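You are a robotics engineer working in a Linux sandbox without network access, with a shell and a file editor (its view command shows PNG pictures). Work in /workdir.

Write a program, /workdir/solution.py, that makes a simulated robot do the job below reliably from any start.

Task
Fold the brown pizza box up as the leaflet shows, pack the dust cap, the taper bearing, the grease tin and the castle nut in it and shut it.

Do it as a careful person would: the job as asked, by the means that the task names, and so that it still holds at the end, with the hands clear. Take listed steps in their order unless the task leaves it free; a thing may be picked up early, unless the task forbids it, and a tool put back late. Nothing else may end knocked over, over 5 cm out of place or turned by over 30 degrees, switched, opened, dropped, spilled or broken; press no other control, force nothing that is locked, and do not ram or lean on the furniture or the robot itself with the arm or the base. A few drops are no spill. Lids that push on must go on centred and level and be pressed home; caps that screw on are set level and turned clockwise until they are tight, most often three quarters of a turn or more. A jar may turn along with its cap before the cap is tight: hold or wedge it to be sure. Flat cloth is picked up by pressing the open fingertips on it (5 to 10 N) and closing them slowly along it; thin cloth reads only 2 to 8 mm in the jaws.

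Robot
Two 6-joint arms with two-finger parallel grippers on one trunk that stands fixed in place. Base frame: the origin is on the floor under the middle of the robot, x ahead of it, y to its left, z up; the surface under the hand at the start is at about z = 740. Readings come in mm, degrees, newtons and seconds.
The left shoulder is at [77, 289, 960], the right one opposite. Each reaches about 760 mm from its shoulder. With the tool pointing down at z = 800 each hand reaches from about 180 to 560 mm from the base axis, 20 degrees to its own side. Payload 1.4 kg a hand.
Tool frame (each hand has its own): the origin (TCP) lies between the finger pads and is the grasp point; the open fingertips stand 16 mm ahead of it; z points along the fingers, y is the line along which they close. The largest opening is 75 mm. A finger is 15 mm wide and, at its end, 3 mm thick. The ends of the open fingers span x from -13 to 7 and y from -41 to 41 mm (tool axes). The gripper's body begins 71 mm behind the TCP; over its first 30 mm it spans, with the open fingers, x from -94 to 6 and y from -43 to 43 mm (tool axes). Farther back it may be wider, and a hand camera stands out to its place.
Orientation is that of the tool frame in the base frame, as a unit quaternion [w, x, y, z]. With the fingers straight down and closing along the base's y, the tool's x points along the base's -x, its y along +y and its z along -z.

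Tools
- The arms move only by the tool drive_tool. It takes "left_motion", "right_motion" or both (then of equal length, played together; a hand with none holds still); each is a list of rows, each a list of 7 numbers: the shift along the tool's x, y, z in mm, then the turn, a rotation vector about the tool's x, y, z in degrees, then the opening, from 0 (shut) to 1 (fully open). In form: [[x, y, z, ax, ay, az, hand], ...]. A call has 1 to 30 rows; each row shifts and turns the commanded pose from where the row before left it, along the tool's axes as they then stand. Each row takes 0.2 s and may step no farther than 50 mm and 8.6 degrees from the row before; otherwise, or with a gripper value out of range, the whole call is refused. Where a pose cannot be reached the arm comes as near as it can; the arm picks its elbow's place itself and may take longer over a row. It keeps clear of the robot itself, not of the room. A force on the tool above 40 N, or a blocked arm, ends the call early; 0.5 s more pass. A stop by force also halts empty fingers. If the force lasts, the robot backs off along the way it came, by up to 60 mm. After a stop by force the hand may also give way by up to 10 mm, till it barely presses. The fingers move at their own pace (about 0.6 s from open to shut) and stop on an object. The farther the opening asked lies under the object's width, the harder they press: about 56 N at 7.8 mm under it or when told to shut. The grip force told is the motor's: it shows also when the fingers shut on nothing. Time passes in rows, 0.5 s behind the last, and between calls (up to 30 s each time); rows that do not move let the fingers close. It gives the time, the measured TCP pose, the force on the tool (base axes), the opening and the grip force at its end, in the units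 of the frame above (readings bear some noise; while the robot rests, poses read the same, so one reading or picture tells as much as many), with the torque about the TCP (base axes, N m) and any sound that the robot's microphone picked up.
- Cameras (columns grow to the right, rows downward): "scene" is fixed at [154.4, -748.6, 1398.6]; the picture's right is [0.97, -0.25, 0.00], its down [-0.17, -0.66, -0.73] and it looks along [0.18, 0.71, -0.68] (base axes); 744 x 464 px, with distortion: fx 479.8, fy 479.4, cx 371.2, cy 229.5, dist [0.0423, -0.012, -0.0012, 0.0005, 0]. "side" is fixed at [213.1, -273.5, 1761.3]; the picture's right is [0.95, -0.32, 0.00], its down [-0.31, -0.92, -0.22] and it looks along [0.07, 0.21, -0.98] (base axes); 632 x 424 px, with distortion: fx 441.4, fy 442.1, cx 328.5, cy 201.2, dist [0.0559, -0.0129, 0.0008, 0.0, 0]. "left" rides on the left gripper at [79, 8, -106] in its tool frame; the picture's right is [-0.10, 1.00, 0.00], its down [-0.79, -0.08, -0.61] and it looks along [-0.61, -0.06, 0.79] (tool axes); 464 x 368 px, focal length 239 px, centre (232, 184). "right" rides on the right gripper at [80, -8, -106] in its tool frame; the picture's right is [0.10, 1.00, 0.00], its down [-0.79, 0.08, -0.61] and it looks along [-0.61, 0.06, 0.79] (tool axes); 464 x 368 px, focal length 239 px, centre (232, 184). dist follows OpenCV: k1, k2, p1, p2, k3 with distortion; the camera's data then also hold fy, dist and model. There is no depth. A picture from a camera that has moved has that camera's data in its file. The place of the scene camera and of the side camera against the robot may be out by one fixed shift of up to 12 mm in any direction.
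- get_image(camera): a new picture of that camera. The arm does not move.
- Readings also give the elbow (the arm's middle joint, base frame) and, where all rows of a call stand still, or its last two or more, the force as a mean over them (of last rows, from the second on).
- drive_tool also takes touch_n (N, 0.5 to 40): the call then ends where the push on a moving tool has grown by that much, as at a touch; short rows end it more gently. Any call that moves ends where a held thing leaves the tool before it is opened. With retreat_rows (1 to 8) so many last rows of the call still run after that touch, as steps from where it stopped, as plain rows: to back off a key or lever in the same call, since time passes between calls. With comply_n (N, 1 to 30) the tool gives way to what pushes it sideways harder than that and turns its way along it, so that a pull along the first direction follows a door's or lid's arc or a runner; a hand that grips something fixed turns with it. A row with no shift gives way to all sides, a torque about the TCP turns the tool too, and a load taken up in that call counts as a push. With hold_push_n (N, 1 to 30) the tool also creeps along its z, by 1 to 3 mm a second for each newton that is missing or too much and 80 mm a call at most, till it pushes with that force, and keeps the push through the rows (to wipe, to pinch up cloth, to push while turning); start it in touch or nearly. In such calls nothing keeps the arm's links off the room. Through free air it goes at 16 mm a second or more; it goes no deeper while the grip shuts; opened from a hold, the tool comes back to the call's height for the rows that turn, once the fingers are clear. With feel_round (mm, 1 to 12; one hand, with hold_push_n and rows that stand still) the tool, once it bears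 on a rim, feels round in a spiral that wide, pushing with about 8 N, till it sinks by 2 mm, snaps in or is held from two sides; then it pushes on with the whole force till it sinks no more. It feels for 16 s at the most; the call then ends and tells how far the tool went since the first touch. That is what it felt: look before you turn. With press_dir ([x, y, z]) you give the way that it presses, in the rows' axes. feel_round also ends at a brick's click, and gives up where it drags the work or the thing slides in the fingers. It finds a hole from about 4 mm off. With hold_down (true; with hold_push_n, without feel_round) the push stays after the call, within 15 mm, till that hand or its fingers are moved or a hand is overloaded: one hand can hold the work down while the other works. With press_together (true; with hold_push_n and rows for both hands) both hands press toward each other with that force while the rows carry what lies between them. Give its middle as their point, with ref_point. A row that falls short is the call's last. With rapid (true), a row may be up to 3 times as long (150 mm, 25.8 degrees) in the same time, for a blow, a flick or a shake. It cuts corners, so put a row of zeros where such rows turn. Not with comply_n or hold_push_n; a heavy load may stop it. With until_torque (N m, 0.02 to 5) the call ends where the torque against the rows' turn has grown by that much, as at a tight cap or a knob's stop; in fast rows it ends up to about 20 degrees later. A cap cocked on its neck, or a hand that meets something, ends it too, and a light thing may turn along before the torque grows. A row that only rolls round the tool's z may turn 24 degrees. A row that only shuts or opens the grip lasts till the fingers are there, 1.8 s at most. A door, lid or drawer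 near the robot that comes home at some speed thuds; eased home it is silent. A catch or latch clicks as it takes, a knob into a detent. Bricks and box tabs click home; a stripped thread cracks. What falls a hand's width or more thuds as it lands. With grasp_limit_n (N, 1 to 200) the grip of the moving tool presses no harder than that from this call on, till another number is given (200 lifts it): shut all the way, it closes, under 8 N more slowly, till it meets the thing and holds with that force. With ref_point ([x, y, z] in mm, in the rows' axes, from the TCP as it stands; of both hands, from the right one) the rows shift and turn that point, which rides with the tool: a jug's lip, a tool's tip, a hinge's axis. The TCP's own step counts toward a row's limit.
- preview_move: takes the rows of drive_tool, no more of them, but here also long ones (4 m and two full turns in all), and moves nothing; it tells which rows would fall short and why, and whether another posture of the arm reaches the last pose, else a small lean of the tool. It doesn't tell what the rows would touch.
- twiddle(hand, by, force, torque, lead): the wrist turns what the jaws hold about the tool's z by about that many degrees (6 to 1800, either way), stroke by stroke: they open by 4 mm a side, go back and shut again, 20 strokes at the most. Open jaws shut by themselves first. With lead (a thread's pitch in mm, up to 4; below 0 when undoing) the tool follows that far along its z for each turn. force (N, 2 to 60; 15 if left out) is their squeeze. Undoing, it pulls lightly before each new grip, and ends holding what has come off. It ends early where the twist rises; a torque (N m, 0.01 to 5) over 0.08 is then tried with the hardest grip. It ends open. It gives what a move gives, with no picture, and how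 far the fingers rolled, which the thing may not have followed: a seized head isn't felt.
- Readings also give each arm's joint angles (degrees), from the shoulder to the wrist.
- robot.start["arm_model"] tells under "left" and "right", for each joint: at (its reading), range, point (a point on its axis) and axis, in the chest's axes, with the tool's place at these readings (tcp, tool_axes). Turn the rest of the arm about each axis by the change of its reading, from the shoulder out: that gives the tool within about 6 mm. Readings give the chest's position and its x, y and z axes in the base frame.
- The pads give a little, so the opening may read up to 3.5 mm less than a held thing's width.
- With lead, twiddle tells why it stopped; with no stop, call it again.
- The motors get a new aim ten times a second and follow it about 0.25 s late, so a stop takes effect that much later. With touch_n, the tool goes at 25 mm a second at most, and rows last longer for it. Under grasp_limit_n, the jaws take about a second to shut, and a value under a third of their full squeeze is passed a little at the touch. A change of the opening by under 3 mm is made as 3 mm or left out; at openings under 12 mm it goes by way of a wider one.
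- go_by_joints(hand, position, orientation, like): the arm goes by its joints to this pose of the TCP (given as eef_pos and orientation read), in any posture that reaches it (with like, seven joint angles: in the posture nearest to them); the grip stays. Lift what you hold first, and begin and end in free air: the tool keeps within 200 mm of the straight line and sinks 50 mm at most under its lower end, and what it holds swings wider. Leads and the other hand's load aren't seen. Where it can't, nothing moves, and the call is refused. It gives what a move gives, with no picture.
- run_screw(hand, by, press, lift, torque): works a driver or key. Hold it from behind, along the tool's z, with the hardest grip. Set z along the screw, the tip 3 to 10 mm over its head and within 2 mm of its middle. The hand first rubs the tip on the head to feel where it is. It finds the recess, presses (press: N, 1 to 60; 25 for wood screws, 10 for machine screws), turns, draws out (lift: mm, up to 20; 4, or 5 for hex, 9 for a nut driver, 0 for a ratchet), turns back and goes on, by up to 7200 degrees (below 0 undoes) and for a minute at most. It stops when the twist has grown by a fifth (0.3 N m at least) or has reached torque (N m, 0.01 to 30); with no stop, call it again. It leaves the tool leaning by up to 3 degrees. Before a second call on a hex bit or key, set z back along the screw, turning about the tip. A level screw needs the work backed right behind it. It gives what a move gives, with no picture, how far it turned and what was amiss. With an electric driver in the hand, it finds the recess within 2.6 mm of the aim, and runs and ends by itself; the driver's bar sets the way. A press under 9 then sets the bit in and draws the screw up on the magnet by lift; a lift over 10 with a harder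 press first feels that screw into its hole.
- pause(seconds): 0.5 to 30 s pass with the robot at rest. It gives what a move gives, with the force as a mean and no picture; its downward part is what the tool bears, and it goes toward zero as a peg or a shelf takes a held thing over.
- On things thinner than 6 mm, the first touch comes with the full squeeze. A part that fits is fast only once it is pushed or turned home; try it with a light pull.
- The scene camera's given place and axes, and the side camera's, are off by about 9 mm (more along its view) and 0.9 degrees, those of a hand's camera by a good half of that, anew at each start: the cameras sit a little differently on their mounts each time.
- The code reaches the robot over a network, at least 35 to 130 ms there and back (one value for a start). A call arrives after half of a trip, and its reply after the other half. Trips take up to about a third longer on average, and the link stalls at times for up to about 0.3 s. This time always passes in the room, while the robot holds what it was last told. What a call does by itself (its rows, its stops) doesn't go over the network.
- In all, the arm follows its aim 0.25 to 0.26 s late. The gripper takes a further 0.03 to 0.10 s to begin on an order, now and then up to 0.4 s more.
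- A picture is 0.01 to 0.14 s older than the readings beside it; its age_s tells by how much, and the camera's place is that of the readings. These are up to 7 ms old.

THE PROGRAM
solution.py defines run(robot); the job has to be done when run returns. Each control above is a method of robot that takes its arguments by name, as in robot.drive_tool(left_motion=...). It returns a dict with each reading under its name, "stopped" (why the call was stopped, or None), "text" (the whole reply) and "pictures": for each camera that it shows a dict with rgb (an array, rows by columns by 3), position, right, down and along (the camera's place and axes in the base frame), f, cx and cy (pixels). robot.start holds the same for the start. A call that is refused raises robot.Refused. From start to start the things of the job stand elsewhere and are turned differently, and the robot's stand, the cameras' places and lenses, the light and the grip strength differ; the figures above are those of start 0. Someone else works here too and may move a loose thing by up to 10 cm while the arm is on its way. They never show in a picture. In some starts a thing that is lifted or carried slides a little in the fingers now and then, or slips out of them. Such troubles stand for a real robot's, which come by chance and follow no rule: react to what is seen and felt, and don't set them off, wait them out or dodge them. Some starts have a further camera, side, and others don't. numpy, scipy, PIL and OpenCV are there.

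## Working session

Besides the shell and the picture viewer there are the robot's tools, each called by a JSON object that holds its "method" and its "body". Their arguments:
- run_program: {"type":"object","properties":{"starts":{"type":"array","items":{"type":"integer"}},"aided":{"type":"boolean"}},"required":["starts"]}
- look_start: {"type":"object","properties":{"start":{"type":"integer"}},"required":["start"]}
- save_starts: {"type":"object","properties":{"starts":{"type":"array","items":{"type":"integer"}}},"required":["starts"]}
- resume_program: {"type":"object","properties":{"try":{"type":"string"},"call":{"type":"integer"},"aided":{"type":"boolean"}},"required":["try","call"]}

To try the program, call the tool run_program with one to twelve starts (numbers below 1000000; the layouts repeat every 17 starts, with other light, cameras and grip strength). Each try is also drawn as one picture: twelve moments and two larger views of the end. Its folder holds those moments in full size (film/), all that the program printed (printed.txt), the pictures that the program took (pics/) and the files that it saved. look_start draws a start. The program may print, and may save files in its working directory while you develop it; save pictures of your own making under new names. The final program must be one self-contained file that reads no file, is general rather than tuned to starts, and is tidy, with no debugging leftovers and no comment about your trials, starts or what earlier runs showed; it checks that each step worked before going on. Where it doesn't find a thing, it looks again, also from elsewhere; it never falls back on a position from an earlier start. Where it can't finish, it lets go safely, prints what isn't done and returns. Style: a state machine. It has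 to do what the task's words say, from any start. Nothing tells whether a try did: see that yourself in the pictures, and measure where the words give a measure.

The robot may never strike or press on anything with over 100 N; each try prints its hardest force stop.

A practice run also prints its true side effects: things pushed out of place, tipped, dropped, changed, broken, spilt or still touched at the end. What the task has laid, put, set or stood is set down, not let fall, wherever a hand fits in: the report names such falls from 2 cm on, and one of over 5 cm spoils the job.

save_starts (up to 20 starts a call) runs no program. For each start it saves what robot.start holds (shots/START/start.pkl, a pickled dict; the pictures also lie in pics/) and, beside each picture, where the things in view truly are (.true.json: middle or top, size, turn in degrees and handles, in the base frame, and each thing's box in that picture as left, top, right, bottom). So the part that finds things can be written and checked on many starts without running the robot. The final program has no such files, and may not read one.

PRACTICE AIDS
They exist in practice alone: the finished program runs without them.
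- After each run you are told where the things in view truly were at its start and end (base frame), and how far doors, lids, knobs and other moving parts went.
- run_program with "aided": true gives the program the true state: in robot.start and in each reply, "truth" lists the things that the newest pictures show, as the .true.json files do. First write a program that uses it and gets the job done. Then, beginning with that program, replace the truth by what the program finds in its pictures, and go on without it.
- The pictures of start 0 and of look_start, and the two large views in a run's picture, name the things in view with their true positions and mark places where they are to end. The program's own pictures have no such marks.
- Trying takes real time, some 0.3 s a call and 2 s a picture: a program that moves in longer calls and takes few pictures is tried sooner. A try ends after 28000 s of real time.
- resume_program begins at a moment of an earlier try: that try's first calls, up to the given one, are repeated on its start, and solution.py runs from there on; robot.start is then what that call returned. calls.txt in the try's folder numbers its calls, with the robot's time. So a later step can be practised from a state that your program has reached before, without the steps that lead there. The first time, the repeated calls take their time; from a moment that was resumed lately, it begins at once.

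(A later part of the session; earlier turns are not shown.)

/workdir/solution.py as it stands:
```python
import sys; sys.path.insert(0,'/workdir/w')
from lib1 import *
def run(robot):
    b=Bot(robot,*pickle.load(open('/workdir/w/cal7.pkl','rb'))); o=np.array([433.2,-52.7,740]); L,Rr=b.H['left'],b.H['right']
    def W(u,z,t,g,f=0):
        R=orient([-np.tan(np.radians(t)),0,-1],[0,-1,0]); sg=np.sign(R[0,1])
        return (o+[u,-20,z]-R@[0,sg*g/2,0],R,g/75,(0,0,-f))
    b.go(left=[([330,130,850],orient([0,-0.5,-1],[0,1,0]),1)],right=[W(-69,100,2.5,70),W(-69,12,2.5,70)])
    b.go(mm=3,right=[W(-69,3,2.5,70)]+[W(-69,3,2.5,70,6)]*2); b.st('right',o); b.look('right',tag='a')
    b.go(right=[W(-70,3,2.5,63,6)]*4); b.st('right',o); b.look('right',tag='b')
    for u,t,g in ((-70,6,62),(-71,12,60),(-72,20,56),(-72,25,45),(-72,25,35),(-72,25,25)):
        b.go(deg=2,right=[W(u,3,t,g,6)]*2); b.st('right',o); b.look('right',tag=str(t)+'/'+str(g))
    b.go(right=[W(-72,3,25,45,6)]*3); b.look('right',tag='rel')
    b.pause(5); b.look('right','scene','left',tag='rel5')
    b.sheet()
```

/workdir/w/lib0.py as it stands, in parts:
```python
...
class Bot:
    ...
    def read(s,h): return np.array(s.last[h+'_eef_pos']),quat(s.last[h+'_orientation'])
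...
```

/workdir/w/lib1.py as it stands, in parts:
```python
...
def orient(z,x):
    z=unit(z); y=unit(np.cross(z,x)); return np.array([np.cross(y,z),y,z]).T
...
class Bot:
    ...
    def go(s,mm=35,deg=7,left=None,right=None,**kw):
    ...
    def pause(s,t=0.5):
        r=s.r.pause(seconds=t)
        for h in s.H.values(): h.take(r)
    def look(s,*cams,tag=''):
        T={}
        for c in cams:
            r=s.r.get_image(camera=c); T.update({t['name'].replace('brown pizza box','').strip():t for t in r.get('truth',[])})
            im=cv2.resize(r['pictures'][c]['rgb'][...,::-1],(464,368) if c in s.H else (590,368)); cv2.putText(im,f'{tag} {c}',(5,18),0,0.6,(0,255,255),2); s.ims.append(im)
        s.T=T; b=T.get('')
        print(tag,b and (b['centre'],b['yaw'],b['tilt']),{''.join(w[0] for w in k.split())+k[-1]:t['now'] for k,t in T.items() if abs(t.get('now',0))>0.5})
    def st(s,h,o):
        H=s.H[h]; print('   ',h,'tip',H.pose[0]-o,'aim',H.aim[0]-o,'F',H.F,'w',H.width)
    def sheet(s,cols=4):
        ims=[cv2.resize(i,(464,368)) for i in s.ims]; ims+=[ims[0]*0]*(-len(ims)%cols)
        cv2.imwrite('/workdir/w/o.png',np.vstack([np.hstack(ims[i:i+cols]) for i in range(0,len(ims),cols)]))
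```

{"method": "run_program", "body": {"starts": [7], "aided": true}}

```text
start 7: the program ran to its end; ended at 23 s after 23 calls; force stops 0; side effects: kit box is still touched; picture: runs/011_start7/film.png
truly, at the start (base frame, mm): brown pizza box middle [433.0, -53.0, 741.0], turned 0.0 degrees; dust cap middle [291.0, -372.0, 749.0], turned -15.0 degrees; brown pizza box inside top [433.0, -51.0, 743.0], turned 0.0 degrees; taper bearing middle [398.0, -391.0, 749.0], turned -2.0 degrees; grease tin middle [548.0, 400.0, 749.0], turned -127.0 degrees; castle nut middle [306.0, 323.0, 749.0], turned 110.0 degrees; brown pizza box left front ear middle [323.0, -167.0, 741.0], turned to -0.0 degrees (shut 90.0, open 0.0); brown pizza box wall top middle [433.0, -196.0, 741.0], turned to -0.0 degrees (shut 90.0, open 0.0); brown pizza box front wall middle [433.0, -168.0, 741.0], turned to -0.0 degrees (shut 90.0, open 0.0); brown pizza box inner wall middle [432.0, -225.0, 741.0], turned to -0.0 degrees (shut 90.0, open 0.0); brown pizza box left side middle [323.0, -52.0, 741.0], turned to 0.0 degrees (shut 90.0, open 0.0); brown pizza box left back ear middle [324.0, 62.0, 741.0], turned to 0.0 degrees (shut 90.0, open 0.0); brown pizza box right front ear middle [542.0, -168.0, 741.0], turned to -0.0 degrees (shut 90.0, open 0.0); brown pizza box left lid wing middle [335.0, 175.0, 741.0], turned to 0.0 degrees (shut 90.0, open 0.0); brown pizza box back wall middle [434.0, 62.0, 741.0], turned to -0.0 degrees (shut 90.0, open 0.0); brown pizza box right side middle [543.0, -53.0, 741.0], turned to 0.0 degrees (shut 90.0, open 0.0)
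truly, at the end (base frame, mm): brown pizza box middle [431.0, -53.0, 741.0], turned 0.0 degrees; dust cap middle [291.0, -372.0, 749.0], turned -15.0 degrees; brown pizza box inside top [431.0, -51.0, 743.0], turned 0.0 degrees; taper bearing middle [398.0, -391.0, 749.0], turned -2.0 degrees; grease tin middle [548.0, 400.0, 749.0], turned -127.0 degrees; castle nut middle [306.0, 323.0, 749.0], turned 110.0 degrees; brown pizza box left side middle [322.0, -52.0, 742.0], turned to 0.0 degrees (shut 90.0, open 0.0); brown pizza box left front ear middle [321.0, -167.0, 742.0], turned to 0.0 degrees (shut 90.0, open 0.0); brown pizza box left lid wing middle [334.0, 175.0, 742.0], turned to 0.0 degrees (shut 90.0, open 0.0); brown pizza box front wall middle [430.0, -168.0, 742.0], turned to 0.0 degrees (shut 90.0, open 0.0); brown pizza box left back ear middle [323.0, 62.0, 742.0], turned to 0.0 degrees (shut 90.0, open 0.0); brown pizza box wall top middle [430.0, -197.0, 742.0], turned to -0.0 degrees (shut 90.0, open 0.0); brown pizza box lid middle [433.0, 171.0, 741.0], turned to -0.0 degrees (shut 90.0, open 0.0); brown pizza box back wall middle [432.0, 62.0, 741.0], turned to 0.0 degrees (shut 90.0, open 0.0); brown pizza box inner wall middle [430.0, -225.0, 742.0], turned to -0.0 degrees (shut 90.0, open 0.0); brown pizza box right side middle [541.0, -54.0, 742.0], turned to -0.0 degrees (shut 90.0, open 0.0)
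truly, parts that move: brown pizza box left front ear turns from 90 (shut) to 0 (open) degrees: -0 at the start, -0 to -0 on the way, 0 at the end; brown pizza box wall top turns from 90 (shut) to 0 (open) degrees: -0 at the start, -0 to -0 on the way, -0 at the end; brown pizza box front wall turns from 90 (shut) to 0 (open) degrees: -0 at the start, -0 to -0 on the way, 0 at the end; brown pizza box inner wall turns from 90 (shut) to 0 (open) degrees: -0 at the start, -0 to -0 on the way, -0 at the end; brown pizza box left side turns from 90 (shut) to 0 (open) degrees: 0 at the start, 0 to 0 on the way, 0 at the end; brown pizza box left back ear turns from 90 (shut) to 0 (open) degrees: 0 at the start, 0 to 0 on the way, 0 at the end; brown pizza box right front ear turns from 90 (shut) to 0 (open) degrees: -0 at the start, -0 to -0 on the way, -0 at the end; brown pizza box left lid wing turns from 90 (shut) to 0 (open) degrees: 0 at the start, 0 to 0 on the way, 0 at the end
    right tip [-105.7  -21.8    3.6] aim [-104.   -20.     4.5] F [-2.9 -1.1  6.9] w 69.9
a ([433.0, -53.0, 741.0], 0.0, 0) {}
    right tip [-103.3  -22.2    3.2] aim [-101.5  -20.     4.4] F [-4.8 -1.1  7.9] w 62.7
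b ([432.0, -53.0, 741.0], 0.0, 0) {}
    right tip [-103.5  -22.1    5.5] aim [-100.8  -20.     6.2] F [-3.9 -2.5  4.6] w 62.8
6/62 ([432.0, -53.0, 741.0], 0.0, 0) {}
    right tip [-102.4  -21.6    8.7] aim [-100.3  -20.     9.2] F [-4.8 -2.9  6.1] w 59.6
12/60 ([432.0, -53.0, 741.0], 0.0, 0) {}
    right tip [-100.6  -21.9   12.6] aim [-98.3 -20.   12.6] F [-3.9 -2.1  7. ] w 55.4
20/56 ([431.0, -53.0, 741.0], 0.0, 0) {}
    right tip [-97.3 -20.9  13.8] aim [-92.4 -20.   12.5] F [-4.2 -1.1  6.8] w 45.1
25/45 ([431.0, -53.0, 741.0], -1.0, 0) {}
    right tip [-94.7 -20.3  11.7] aim [-87.9 -20.   10.4] F [-4.3 -1.5  6.3] w 34.9
25/35 ([431.0, -53.0, 741.0], -1.0, 0) {}
    right tip [-90.4 -19.7   9.6] aim [-83.3 -20.    8.3] F [-5.7 -0.9  5.4] w 24.6
25/25 ([431.0, -53.0, 741.0], 0.0, 0) {}
rel ([431.0, -53.0, 741.0], 0.0, 0) {}
rel5 ([431.0, -53.0, 741.0], 0.0, 0) {}
```

View /workdir/w/o.png

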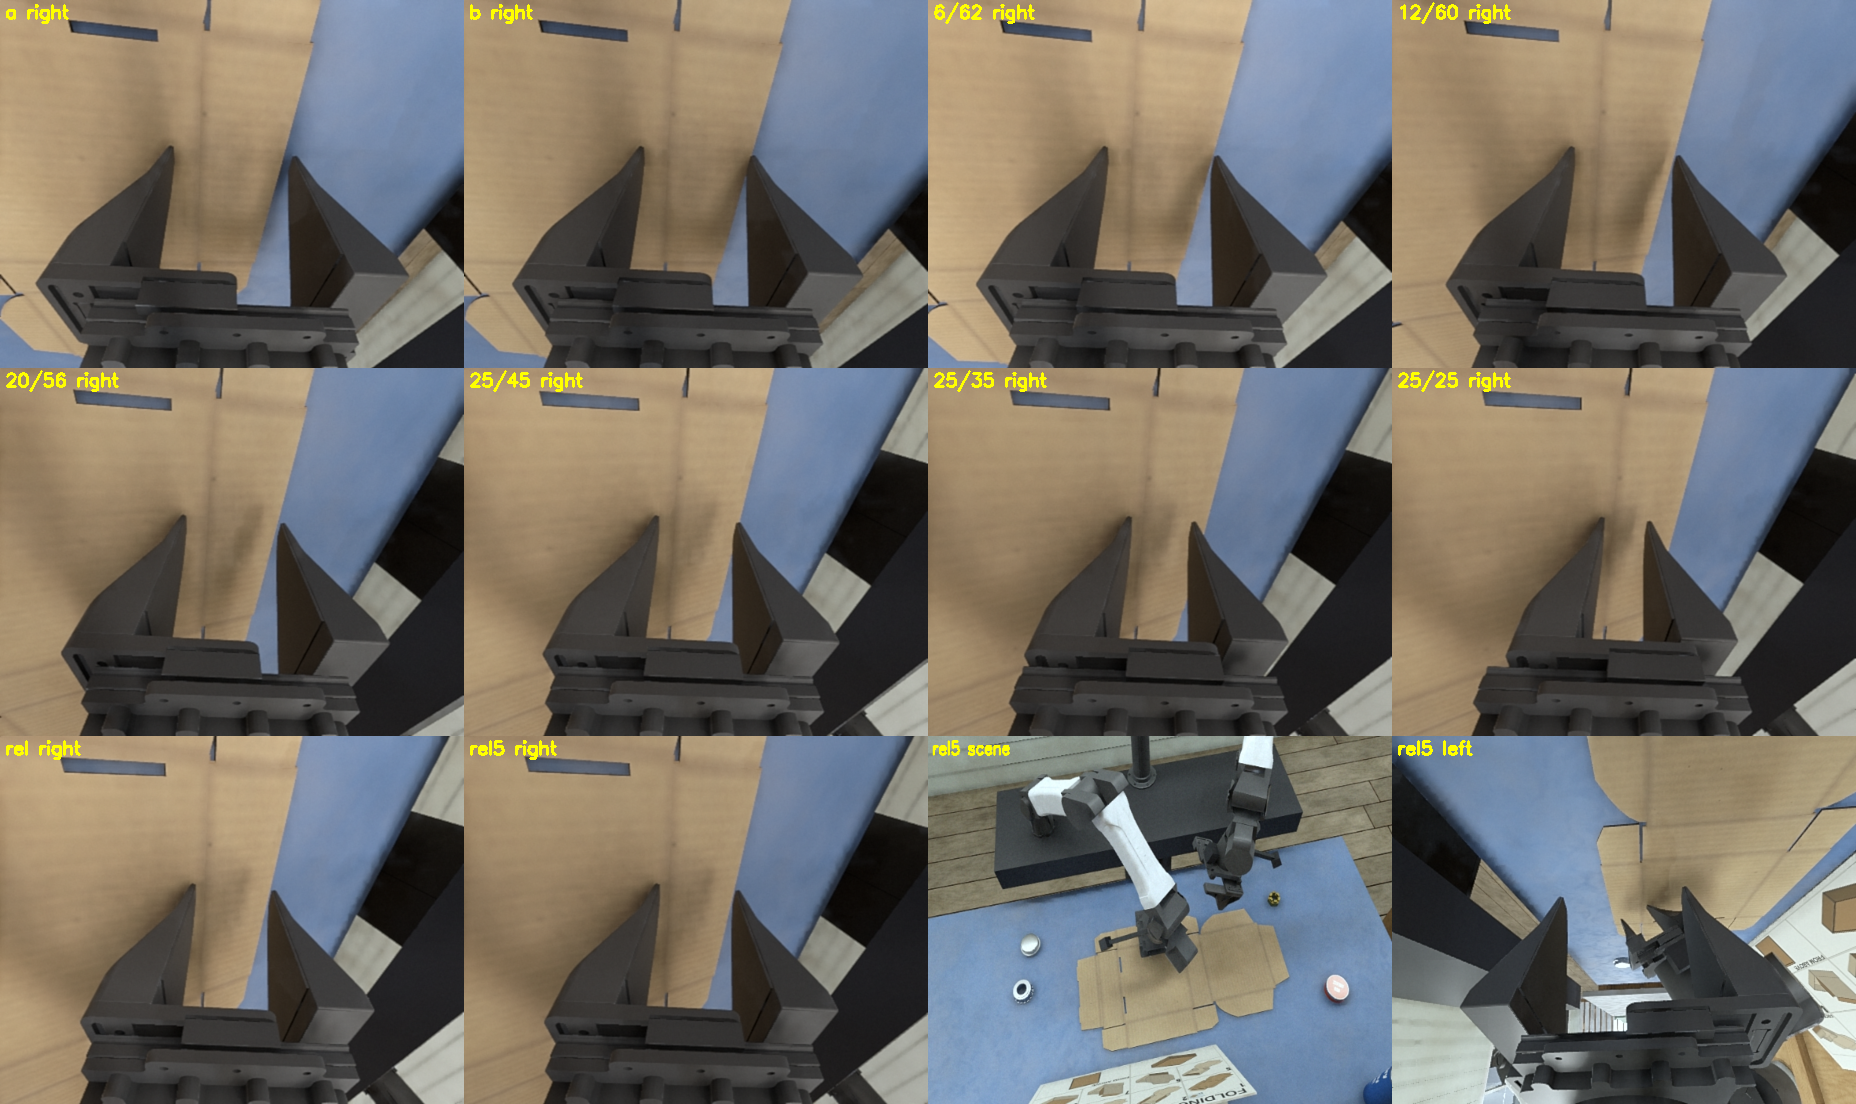

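```bash
cd /workdir; python3 - <<'E'
s=open('solution.py').read()
s=s.replace("2.5,70","-3,70").replace("W(-70,3,2.5,63,6)]*4","W(-70,3,-3,66,6)]*2+[W(-70,3,-3,62,6)]*2+[W(-70,3,-3,58,6)]*2")
s=s.replace("((-70,6,62),(-71,12,60),(-72,20,56)","((-71,3,55),(-72,12,54),(-72,20,51)")
open('solution.py','w').write(s)
E
```

```text
(no output)
```

{"method": "run_program", "body": {"starts": [7], "aided": true}}

```text
start 7: the program ran to its end; ended at 24 s after 23 calls; force stops 0; side effects: kit box is still touched; picture: runs/012_start7/film.png
truly, at the start (base frame, mm): brown pizza box middle [433.0, -53.0, 741.0], turned 0.0 degrees; dust cap middle [291.0, -372.0, 749.0], turned -15.0 degrees; brown pizza box inside top [433.0, -51.0, 743.0], turned 0.0 degrees; taper bearing middle [398.0, -391.0, 749.0], turned -2.0 degrees; grease tin middle [548.0, 400.0, 749.0], turned -127.0 degrees; castle nut middle [306.0, 323.0, 749.0], turned 110.0 degrees; brown pizza box left front ear middle [323.0, -167.0, 741.0], turned to -0.0 degrees (shut 90.0, open 0.0); brown pizza box wall top middle [433.0, -196.0, 741.0], turned to -0.0 degrees (shut 90.0, open 0.0); brown pizza box front wall middle [433.0, -168.0, 741.0], turned to -0.0 degrees (shut 90.0, open 0.0); brown pizza box inner wall middle [432.0, -225.0, 741.0], turned to -0.0 degrees (shut 90.0, open 0.0); brown pizza box left side middle [323.0, -52.0, 741.0], turned to 0.0 degrees (shut 90.0, open 0.0); brown pizza box left back ear middle [324.0, 62.0, 741.0], turned to 0.0 degrees (shut 90.0, open 0.0); brown pizza box right front ear middle [542.0, -168.0, 741.0], turned to -0.0 degrees (shut 90.0, open 0.0); brown pizza box left lid wing middle [335.0, 175.0, 741.0], turned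 to 0.0 degrees (shut 90.0, open 0.0); brown pizza box back wall middle [434.0, 62.0, 741.0], turned to -0.0 degrees (shut 90.0, open 0.0); brown pizza box right side middle [543.0, -53.0, 741.0], turned to 0.0 degrees (shut 90.0, open 0.0)
truly, at the end (base frame, mm): brown pizza box middle [437.0, -53.0, 741.0], turned 0.0 degrees; dust cap middle [291.0, -372.0, 749.0], turned -15.0 degrees; brown pizza box inside top [437.0, -51.0, 743.0], turned 0.0 degrees; taper bearing middle [398.0, -391.0, 749.0], turned -2.0 degrees; grease tin middle [548.0, 400.0, 749.0], turned -127.0 degrees; castle nut middle [306.0, 323.0, 749.0], turned 110.0 degrees; brown pizza box left side middle [327.0, -53.0, 742.0], turned to 1.3 degrees (shut 90.0, open 0.0); brown pizza box left front ear middle [327.0, -168.0, 742.0], turned to 0.0 degrees (shut 90.0, open 0.0); brown pizza box left lid wing middle [337.0, 174.0, 742.0], turned to 0.0 degrees (shut 90.0, open 0.0); brown pizza box front wall middle [437.0, -168.0, 742.0], turned to 0.2 degrees (shut 90.0, open 0.0); brown pizza box left back ear middle [327.0, 61.0, 742.0], turned to 0.1 degrees (shut 90.0, open 0.0); brown pizza box wall top middle [437.0, -197.0, 742.0], turned to -0.0 degrees (shut 90.0, open 0.0); brown pizza box lid middle [436.0, 171.0, 742.0], turned to -0.0 degrees (shut 90.0, open 0.0); brown pizza box back wall middle [436.0, 62.0, 741.0], turned to 0.0 degrees (shut 90.0, open 0.0); brown pizza box inner wall middle [437.0, -225.0, 742.0], turned to -0.0 degrees (shut 90.0, open 0.0); brown pizza box right side middle [546.0, -53.0, 742.0], turned to -0.0 degrees (shut 90.0, open 0.0)
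truly, parts that move: brown pizza box left front ear turns from 90 (shut) to 0 (open) degrees: -0 at the start, -0 to -0 on the way, 0 at the end; brown pizza box wall top turns from 90 (shut) to 0 (open) degrees: -0 at the start, -0 to -0 on the way, -0 at the end; brown pizza box front wall turns from 90 (shut) to 0 (open) degrees: -0 at the start, -0 to 0.2 on the way, 0.2 at the end; brown pizza box inner wall turns from 90 (shut) to 0 (open) degrees: -0 at the start, -0 to -0 on the way, -0 at the end; brown pizza box left side turns from 90 (shut) to 0 (open) degrees: 0 at the start, 0 to 1.4 on the way, 1.3 at the end; brown pizza box left back ear turns from 90 (shut) to 0 (open) degrees: 0 at the start, 0 to 0.1 on the way, 0.1 at the end; brown pizza box right front ear turns from 90 (shut) to 0 (open) degrees: -0 at the start, -0 to -0 on the way, -0 at the end; brown pizza box left lid wing turns from 90 (shut) to 0 (open) degrees: 0 at the start, 0 to 0 on the way, 0 at the end
    right tip [-105.6  -21.4    0.6] aim [-104.   -20.     1.2] F [-2.1  0.   9.7] w 69.9
a ([433.0, -53.0, 741.0], 0.0, 0) {}
    right tip [-104.5  -21.7    0.6] aim [-99.  -20.    1.5] F [-4.  -2.2  6.4] w 58.2
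b ([434.0, -53.0, 741.0], 0.0, 0) {'lse': 0.6}
    right tip [-104.3  -21.5    3.7] aim [-98.5 -20.    4.4] F [-3.9 -1.4  8.5] w 55.0
3/55 ([436.0, -53.0, 741.0], 0.0, 0) {'lse': 1.4}
    right tip [-103.3  -21.8    8.6] aim [-98.4 -20.    8.6] F [-6.4 -1.5  5.8] w 55.0
12/54 ([436.0, -53.0, 741.0], 0.0, 0) {'lse': 1.4}
    right tip [-101.1  -21.5   12.1] aim [-96.  -20.   11.7] F [-5. -2.  7.] w 50.7
20/51 ([436.0, -53.0, 741.0], 0.0, 0) {'lse': 1.4}
    right tip [-98.4 -20.6  13.5] aim [-92.4 -20.   12.5] F [-6.  -2.3  6. ] w 44.4
25/45 ([435.0, -53.0, 741.0], 0.0, 0) {'lse': 1.4}
    right tip [-95.1 -20.1  11.7] aim [-87.9 -20.   10.4] F [-6.7 -1.2  6.2] w 35.1
25/35 ([436.0, -53.0, 741.0], 0.0, 0) {'lse': 1.4}
    right tip [-90.3 -20.3   9.7] aim [-83.3 -20.    8.3] F [-5.8 -1.9  4.8] w 24.9
25/25 ([437.0, -53.0, 741.0], 0.0, 0) {'lse': 1.4}
rel ([437.0, -53.0, 741.0], 0.0, 0) {'lse': 1.4}
rel5 ([437.0, -53.0, 741.0], 0.0, 0) {'lse': 1.3}
```

```bash
cd /workdir; python3 - <<'E'
s=open('w/lib1.py').read()
s=s.replace("    def st(s,h,o):","""    def tr(s,k): return {t['name'].replace('brown pizza box','').strip():t for t in s.last['truth']}.get(k,{})
    def st(s,h,o):""")
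open('w/lib1.py','w').write(s)
E
cat > solution.py <<'E'
import sys; sys.path.insert(0,'/workdir/w')
from lib1 import *
def run(robot):
    b=Bot(robot,*pickle.load(open('/workdir/w/cal7.pkl','rb'))); o=np.array([433.2,-52.7,740]); L,Rr=b.H['left'],b.H['right']
    def W(u,z,t,g,f=0):
        R=orient([-np.tan(np.radians(t)),0,-1],[0,-1,0]); sg=np.sign(R[0,1])
        return (o+[u,-20,z]-R@[0,sg*g/2,0],R,g/75,(0,0,-f))
    def pr(t): print(t,b.tr('left side').get('now'),b.tr('')['centre'],Rr.F,Rr.width,b.last['right_finger_force'])
    b.go(left=[([330,130,850],orient([0,-0.5,-1],[0,1,0]),1)],right=[W(-69,100,-3,70),W(-69,12,-3,70)]); b.look('right')
    for k in range(3):
        o[0]=b.tr('')['centre'][0]; f=11
        b.go(mm=3,right=[W(-69,3,-3,70)]+[W(-69,3,-3,70,f)]*2); pr('down')
        b.go(right=[W(-70,3,-3,66,f)]*2+[W(-70,3,-3,62,f)]*2+[W(-70,3,-3,58,f)]*2); pr('closed')
        for t,g in ((-1,58),(1,55),(4,55),(10,52)):
            b.go(deg=2,right=[W(-71,3,t,g,f)]); pr((t,g))
        if b.tr('left side')['now']>8: break
        b.go(right=[W(-69,8,10,70)]*2+[W(-69,8,-3,70)])
    for u,t,g in ((-72,20,50),(-72,25,45),(-72,25,35),(-72,25,25),(-72,25,45)):
        b.go(deg=2,right=[W(u,3,t,g,f)]*2); pr((t,g)); b.look('right',tag=str(t)+'/'+str(g))
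    b.pause(5); b.look('right','scene',tag='rel5')
    b.sheet()
E
```

```text
(no output)
```

{"method": "run_program", "body": {"starts": [7], "aided": true}}

```text
start 7: the program ran to its end; ended at 45 s after 36 calls; force stops 0; side effects: kit box is still touched; picture: runs/013_start7/film.png
truly, at the start (base frame, mm): brown pizza box middle [433.0, -53.0, 741.0], turned 0.0 degrees; dust cap middle [291.0, -372.0, 749.0], turned -15.0 degrees; brown pizza box inside top [433.0, -51.0, 743.0], turned 0.0 degrees; taper bearing middle [398.0, -391.0, 749.0], turned -2.0 degrees; grease tin middle [548.0, 400.0, 749.0], turned -127.0 degrees; castle nut middle [306.0, 323.0, 749.0], turned 110.0 degrees; brown pizza box left front ear middle [323.0, -167.0, 741.0], turned to -0.0 degrees (shut 90.0, open 0.0); brown pizza box wall top middle [433.0, -196.0, 741.0], turned to -0.0 degrees (shut 90.0, open 0.0); brown pizza box front wall middle [433.0, -168.0, 741.0], turned to -0.0 degrees (shut 90.0, open 0.0); brown pizza box inner wall middle [432.0, -225.0, 741.0], turned to -0.0 degrees (shut 90.0, open 0.0); brown pizza box left side middle [323.0, -52.0, 741.0], turned to 0.0 degrees (shut 90.0, open 0.0); brown pizza box left back ear middle [324.0, 62.0, 741.0], turned to 0.0 degrees (shut 90.0, open 0.0); brown pizza box right front ear middle [542.0, -168.0, 741.0], turned to -0.0 degrees (shut 90.0, open 0.0); brown pizza box left lid wing middle [335.0, 175.0, 741.0], turned to 0.0 degrees (shut 90.0, open 0.0); brown pizza box back wall middle [434.0, 62.0, 741.0], turned to -0.0 degrees (shut 90.0, open 0.0); brown pizza box right side middle [543.0, -53.0, 741.0], turned to 0.0 degrees (shut 90.0, open 0.0)
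truly, at the end (base frame, mm): brown pizza box middle [438.0, -55.0, 741.0], turned 0.0 degrees; dust cap middle [291.0, -372.0, 749.0], turned -15.0 degrees; brown pizza box inside top [438.0, -53.0, 743.0], turned 0.0 degrees; taper bearing middle [398.0, -391.0, 749.0], turned -2.0 degrees; grease tin middle [548.0, 400.0, 749.0], turned -127.0 degrees; castle nut middle [306.0, 323.0, 749.0], turned 110.0 degrees; brown pizza box left side middle [328.0, -55.0, 742.0], turned to 0.4 degrees (shut 90.0, open 0.0); brown pizza box left front ear middle [328.0, -170.0, 742.0], turned to -0.0 degrees (shut 90.0, open 0.0); brown pizza box left lid wing middle [338.0, 173.0, 742.0], turned to 0.1 degrees (shut 90.0, open 0.0); brown pizza box left back ear middle [328.0, 59.0, 742.0], turned to 0.0 degrees (shut 90.0, open 0.0); brown pizza box front wall middle [438.0, -170.0, 742.0], turned to 0.0 degrees (shut 90.0, open 0.0); brown pizza box wall top middle [438.0, -198.0, 742.0], turned to -0.0 degrees (shut 90.0, open 0.0); brown pizza box back wall middle [438.0, 60.0, 742.0], turned to 0.0 degrees (shut 90.0, open 0.0); brown pizza box lid middle [437.0, 169.0, 742.0], turned to -0.0 degrees (shut 90.0, open 0.0); brown pizza box inner wall middle [438.0, -227.0, 742.0], turned to -0.0 degrees (shut 90.0, open 0.0); brown pizza box right side middle [547.0, -55.0, 742.0], turned to 0.0 degrees (shut 90.0, open 0.0)
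truly, parts that move: brown pizza box left front ear turns from 90 (shut) to 0 (open) degrees: -0 at the start, -0 to -0 on the way, -0 at the end; brown pizza box wall top turns from 90 (shut) to 0 (open) degrees: -0 at the start, -0 to -0 on the way, -0 at the end; brown pizza box front wall turns from 90 (shut) to 0 (open) degrees: -0 at the start, -0 to 0.2 on the way, 0 at the end; brown pizza box inner wall turns from 90 (shut) to 0 (open) degrees: -0 at the start, -0 to -0 on the way, -0 at the end; brown pizza box left side turns from 90 (shut) to 0 (open) degrees: 0 at the start, 0 to 8.9 on the way, 0.4 at the end; brown pizza box left back ear turns from 90 (shut) to 0 (open) degrees: 0 at the start, 0 to 0 on the way, 0 at the end; brown pizza box right front ear turns from 90 (shut) to 0 (open) degrees: -0 at the start, -0 to -0 on the way, -0 at the end; brown pizza box left lid wing turns from 90 (shut) to 0 (open) degrees: 0 at the start, 0 to 0.1 on the way, 0.1 at the end
 ([433.0, -53.0, 741.0], 0.0, 0) {}
down 0.0 [433.0, -53.0, 741.0] [-0.5  0.6 16.3] 69.9 0.1
closed 0.4 [433.0, -53.0, 741.0] [-6.1  0.7 14.8] 58.7 3.6
(-1, 58) 2.6 [433.0, -53.0, 741.0] [-6.7 -0.1 13.4] 58.7 3.2
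(1, 55) 5.3 [434.0, -53.0, 741.0] [-5.4  0.5 12.5] 56.0 7.5
(4, 55) 8.0 [434.0, -53.0, 741.0] [-6.8 -0.2 14.5] 55.9 7.3
(10, 52) 0.5 [435.0, -53.0, 741.0] [-4.7 -0.3 12.6] 51.5 0.1
down 0.5 [436.0, -53.0, 742.0] [-1.4  0.7 16.5] 69.4 0.1
closed 1.0 [434.0, -53.0, 741.0] [-7.2  1.1 16.9] 60.0 8.9
(-1, 58) 2.8 [434.0, -53.0, 741.0] [-5.3  1.4 14.8] 60.0 8.7
(1, 55) 5.4 [435.0, -53.0, 741.0] [-6.6  0.2 15. ] 56.3 7.4
(4, 55) 8.9 [435.0, -53.0, 741.0] [-5.9  2.  16.4] 56.2 6.7
(10, 52) 0.3 [437.0, -53.0, 741.0] [-4.8  1.4 15. ] 51.7 0.1
down 0.3 [438.0, -54.0, 742.0] [ 0.9  2.4 16. ] 69.5 0.0
closed 0.7 [437.0, -54.0, 741.0] [-6.8  0.9 15.6] 59.1 8.6
(-1, 58) 2.7 [437.0, -54.0, 741.0] [-5.7  1.4 15. ] 59.0 8.9
(1, 55) 5.3 [438.0, -54.0, 741.0] [-6.5  1.4 15.1] 56.0 6.5
(4, 55) 8.4 [438.0, -54.0, 741.0] [-4.3  1.4 14.1] 55.9 5.7
(10, 52) 0.4 [440.0, -54.0, 741.0] [-4.5  0.  14.5] 51.5 0.0
(20, 50) 0.4 [440.0, -54.0, 741.0] [-3.2 -0.1 14.9] 50.1 0.0
20/50 ([440.0, -54.0, 741.0], 0.0, 0) {}
(25, 45) 0.4 [440.0, -54.0, 741.0] [-3.3  2.1 13.9] 44.6 0.0
25/45 ([440.0, -54.0, 741.0], 0.0, 0) {}
(25, 35) 0.4 [439.0, -54.0, 741.0] [-2.7  0.7 12.1] 34.2 0.1
25/35 ([439.0, -54.0, 741.0], 0.0, 0) {}
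(25, 25) 0.4 [438.0, -55.0, 741.0] [-2.   0.4 11.7] 24.8 0.0
25/25 ([438.0, -55.0, 741.0], 0.0, 0) {}
(25, 45) 0.4 [438.0, -55.0, 741.0] [ 3.9  4.5 14.1] 44.4 0.0
25/45 ([438.0, -55.0, 741.0], 0.0, 0) {}
rel5 ([438.0, -55.0, 741.0], 0.0, 0) {}
```

```bash
cd /workdir; ls w runs; cat solution.py; cat w/lib1.py; cat w/kin.py
```

```text
runs:
002_start7
003_start7
004_start7
005_start7
006_start7
007_start7
008_start7
009_start7
010_start7
011_start7
012_start7
013_start7

w:
__pycache__
cal1.pkl
cal1.py
cal2.pkl
cal2.py
cal3.pkl
cal3.py
cal4.py
cal5.py
cal7.pkl
fg.py
k.pkl
kfit.py
kin.py
leaf.png
lib0.py
lib1.py
m_scene0.png
m_scene1.png
m_side0.png
m_side1.png
o.png
ortho.py
tips.py
top.py
import sys; sys.path.insert(0,'/workdir/w')
from lib1 import *
def run(robot):
    b=Bot(robot,*pickle.load(open('/workdir/w/cal7.pkl','rb'))); o=np.array([433.2,-52.7,740]); L,Rr=b.H['left'],b.H['right']
    def W(u,z,t,g,f=0):
        R=orient([-np.tan(np.radians(t)),0,-1],[0,-1,0]); sg=np.sign(R[0,1])
        return (o+[u,-20,z]-R@[0,sg*g/2,0],R,g/75,(0,0,-f))
    def pr(t): print(t,b.tr('left side').get('now'),b.tr('')['centre'],Rr.F,Rr.width,b.last['right_finger_force'])
    b.go(left=[([330,130,850],orient([0,-0.5,-1],[0,1,0]),1)],right=[W(-69,100,-3,70),W(-69,12,-3,70)]); b.look('right')
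    for k in range(3):
        o[0]=b.tr('')['centre'][0]; f=11
        b.go(mm=3,right=[W(-69,3,-3,70)]+[W(-69,3,-3,70,f)]*2); pr('down')
        b.go(right=[W(-70,3,-3,66,f)]*2+[W(-70,3,-3,62,f)]*2+[W(-70,3,-3,58,f)]*2); pr('closed')
        for t,g in ((-1,58),(1,55),(4,55),(10,52)):
            b.go(deg=2,right=[W(-71,3,t,g,f)]); pr((t,g))
        if b.tr('left side')['now']>8: break
        b.go(right=[W(-69,8,10,70)]*2+[W(-69,8,-3,70)])
    for u,t,g in ((-72,20,50),(-72,25,45),(-72,25,35),(-72,25,25),(-72,25,45)):
        b.go(deg=2,right=[W(u,3,t,g,f)]*2); pr((t,g)); b.look('right',tag=str(t)+'/'+str(g))
    b.pause(5); b.look('right','scene',tag='rel5')
    b.sheet()
import numpy as np, pickle, cv2
from kin import *
np.set_printoptions(precision=1,suppress=True,linewidth=200)
KJ=np.array([150,230,150,32,18,10.])
TIP=np.array([0,0,16.])
def unit(v): v=np.array(v,float); return v/np.linalg.norm(v)
def orient(z,x):
    z=unit(z); y=unit(np.cross(z,x)); return np.array([np.cross(y,z),y,z]).T
CAL7={'left':[0.13, 0.98, -0.07, -2.74, 1.75, -2.01, 4.16, 1.36, -9.36, 0.28, -0.18, -0.51, 0.0, 0.02, -0.01, 0.11, 1.05, 0.01, -12.94, -3.68, -1.2, -0.08, -1.34, -0.13]}
class Hand:
    def __init__(s,start,side,x):
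        s.side=side; s.ch=Chain(start,side); s.x=np.array(x); s.take(start); s.sync(); s.open=min(1,start[side+'_width']/75)
    def take(s,r):
        h=s.side; s.rp=np.array(r[h+'_eef_pos']); s.rR=quat(r[h+'_orientation']); s.q=s.ch.ik(s.rp,s.rR,np.array(r[h+'_joint angles'])[IDX],3)[0]
        s.F=np.array(r.get(h+'_mean force',r[h+'_contact_force'])); s.width=r[h+'_width']; s.M=np.array(r[h+'_moment']); s.Fi=np.array(r[h+'_contact_force'])
    def sync(s): s.cp,s.cR,s.cq=s.rp,s.rR,s.q; s.f=np.zeros(3)
    def true(s,q):
        p,R=s.ch.fk(q+s.x[:6]); B=rv(np.radians(s.x[9:12])); return B@(p+R@TIP-s.ch.pt[0])+s.ch.pt[0]+s.x[6:9],B@R
    def joints(s,p,R,q):
        B=rv(np.radians(s.x[9:12])); R=B.T@R; p=B.T@(p-s.x[6:9]-s.ch.pt[0])+s.ch.pt[0]-R@TIP
        q,e=s.ch.ik(p,R,q+s.x[:6]); return q-s.x[:6],e
    def jac(s,q,pt=TIP):
        p,R,P,A=s.ch.fk(q,True); return np.vstack([np.cross(A,p+R@pt-P).T/1000,A.T])
    def tau(s): return s.jac(s.q,np.zeros(3)).T@np.r_[s.Fi,s.M]
    @property
    def pose(s): return s.true(s.q)
    @property
    def aim(s): return s.true(s.cq)
    def rows(s,path,mm,deg):
        out=[]
        for w in path:
            p,R=s.aim; P=np.array(w[0],float); Q=R if w[1] is None else w[1]; o0=s.open; o=w[2] if len(w)>2 else s.open
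            f0=s.f; f=np.array(w[3],float) if len(w)>3 else np.zeros(3); s.f=f
            a=rlog(R.T@Q); n=int(max(1,np.ceil(np.linalg.norm(P-p)/mm-.01),np.ceil(np.degrees(np.linalg.norm(a))/deg-.01)))
            for i in range(1,n+1):
                q,e=s.joints(p+(P-p)*i/n,R@rv(a*i/n),s.cq)
                if e>2: print('UNREACH',s.side,round(e),P,q)
                cp,cR=s.ch.fk(q+np.degrees(s.jac(q)[:3].T@(f0+(f-f0)*i/n)/KJ))
                out.append([*map(float,s.cR.T@(cp-s.cp)),*map(float,np.degrees(rlog(s.cR.T@cR))),float(o)]); s.cp,s.cR,s.cq=cp,cR,q
            s.open=o
        return out
class Bot:
    def __init__(s,robot,start,cal):
        s.r=robot; s.H={h:Hand(start,h,cal[h]) for h in ('left','right')}; s.n=0; s.ims=[]
        for h in s.H.values(): h.take(robot.start); h.sync(); h.open=min(1,h.width/75)
    def go(s,mm=35,deg=7,left=None,right=None,**kw):
        rows={h:s.H[h].rows(p,mm,deg) for h,p in (('left',left),('right',right)) if p is not None}
        n=max(map(len,rows.values()))
        for h in rows: rows[h]+=[[0,0,0,0,0,0,float(s.H[h].open)]]*(n-len(rows[h]))
        for i in range(0,n,30):
            r=s.r.drive_tool(**{h+'_motion':r[i:i+30] for h,r in rows.items()},**kw); s.last=r
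            for h in s.H.values(): h.take(r)
            if r['stopped']:
                print('STOP',r['stopped'])
                for h in rows: s.H[h].sync()
                break
        extra=[l for l in r['text'].split('\n') if not l.startswith(('left_','right_','time','chest','left joints','right joints'))]
        if extra: print('  >',extra)
        return r
    def pause(s,t=0.5):
        r=s.r.pause(seconds=t)
        for h in s.H.values(): h.take(r)
    def look(s,*cams,tag=''):
        T={}
        for c in cams:
            r=s.r.get_image(camera=c); T.update({t['name'].replace('brown pizza box','').strip():t for t in r.get('truth',[])})
            im=cv2.resize(r['pictures'][c]['rgb'][...,::-1],(464,368) if c in s.H else (590,368)); cv2.putText(im,f'{tag} {c}',(5,18),0,0.6,(0,255,255),2); s.ims.append(im)
        s.T=T; b=T.get('')
        print(tag,b and (b['centre'],b['yaw'],b['tilt']),{''.join(w[0] for w in k.split())+k[-1]:t['now'] for k,t in T.items() if abs(t.get('now',0))>0.5})
    def tr(s,k): return {t['name'].replace('brown pizza box','').strip():t for t in s.last['truth']}.get(k,{})
    def st(s,h,o):
        H=s.H[h]; print('   ',h,'tip',H.pose[0]-o,'aim',H.aim[0]-o,'F',H.F,'w',H.width)
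    def sheet(s,cols=4):
        ims=[cv2.resize(i,(464,368)) for i in s.ims]; ims+=[ims[0]*0]*(-len(ims)%cols)
        cv2.imwrite('/workdir/w/o.png',np.vstack([np.hstack(ims[i:i+cols]) for i in range(0,len(ims),cols)]))
import numpy as np
from scipy.spatial.transform import Rotation as Rot
def rv(v): return Rot.from_rotvec(v).as_matrix()
def rlog(R): return Rot.from_matrix(R).as_rotvec()
def rx(d): return rv([np.radians(d),0,0])
def ry(d): return rv([0,np.radians(d),0])
def rz(d): return rv([0,0,np.radians(d)])
def quat(q): return Rot.from_quat([q[1],q[2],q[3],q[0]]).as_matrix()
DOWN=np.diag([-1.,1,-1])
IDX=[0,1,3,4,5,6]
def axrot(a,t):
    K=np.array([[0,-a[2],a[1]],[a[2],0,-a[0]],[-a[1],a[0],0]])
    return np.eye(3)+np.sin(t)*K+(1-np.cos(t))*K@K
class Chain:
    def __init__(s,start,side):
        m=start['arm_model'][side]; o=np.array(start['chest position'])
        s.q0=np.array(m['at'])[IDX]; s.rng=np.array(m['range'])[IDX]
        s.pt=np.array(m['point'])[IDX]+o; a=np.array(m['axis'])[IDX]; s.ax=a/np.linalg.norm(a,axis=1)[:,None]
        s.tcp=np.array(m['tcp'])+o; u,_,vt=np.linalg.svd(np.array(m['tool_axes']).T); s.R0=u@vt
    def fk(s,q,full=False):
        R=np.eye(3);t=np.zeros(3);P=[];A=[]
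        for i in range(6):
            P.append(R@s.pt[i]+t);A.append(R@s.ax[i])
            Ri=axrot(s.ax[i],np.radians(q[i]-s.q0[i]))
            t=R@(s.pt[i]-Ri@s.pt[i])+t; R=R@Ri
        p=R@s.tcp+t
        return (p,R@s.R0,np.array(P),np.array(A)) if full else (p,R@s.R0)
    def ik(s,p,R,q=None,n=60):
        q=(s.q0 if q is None else np.array(q)).copy()
        for _ in range(n):
            pc,Rc,P,A=s.fk(q,True)
            e=np.r_[p-pc,200*rlog(R@Rc.T)]
            if np.linalg.norm(e)<0.05: break
            J=np.vstack([np.cross(A,pc-P).T,200*A.T])
            d=np.degrees(J.T@np.linalg.solve(J@J.T+25*np.eye(6),e))
            q=np.clip(q+d*min(1,15/np.abs(d).max()),s.rng[:,0],s.rng[:,1])
        return q,np.linalg.norm(e)
```

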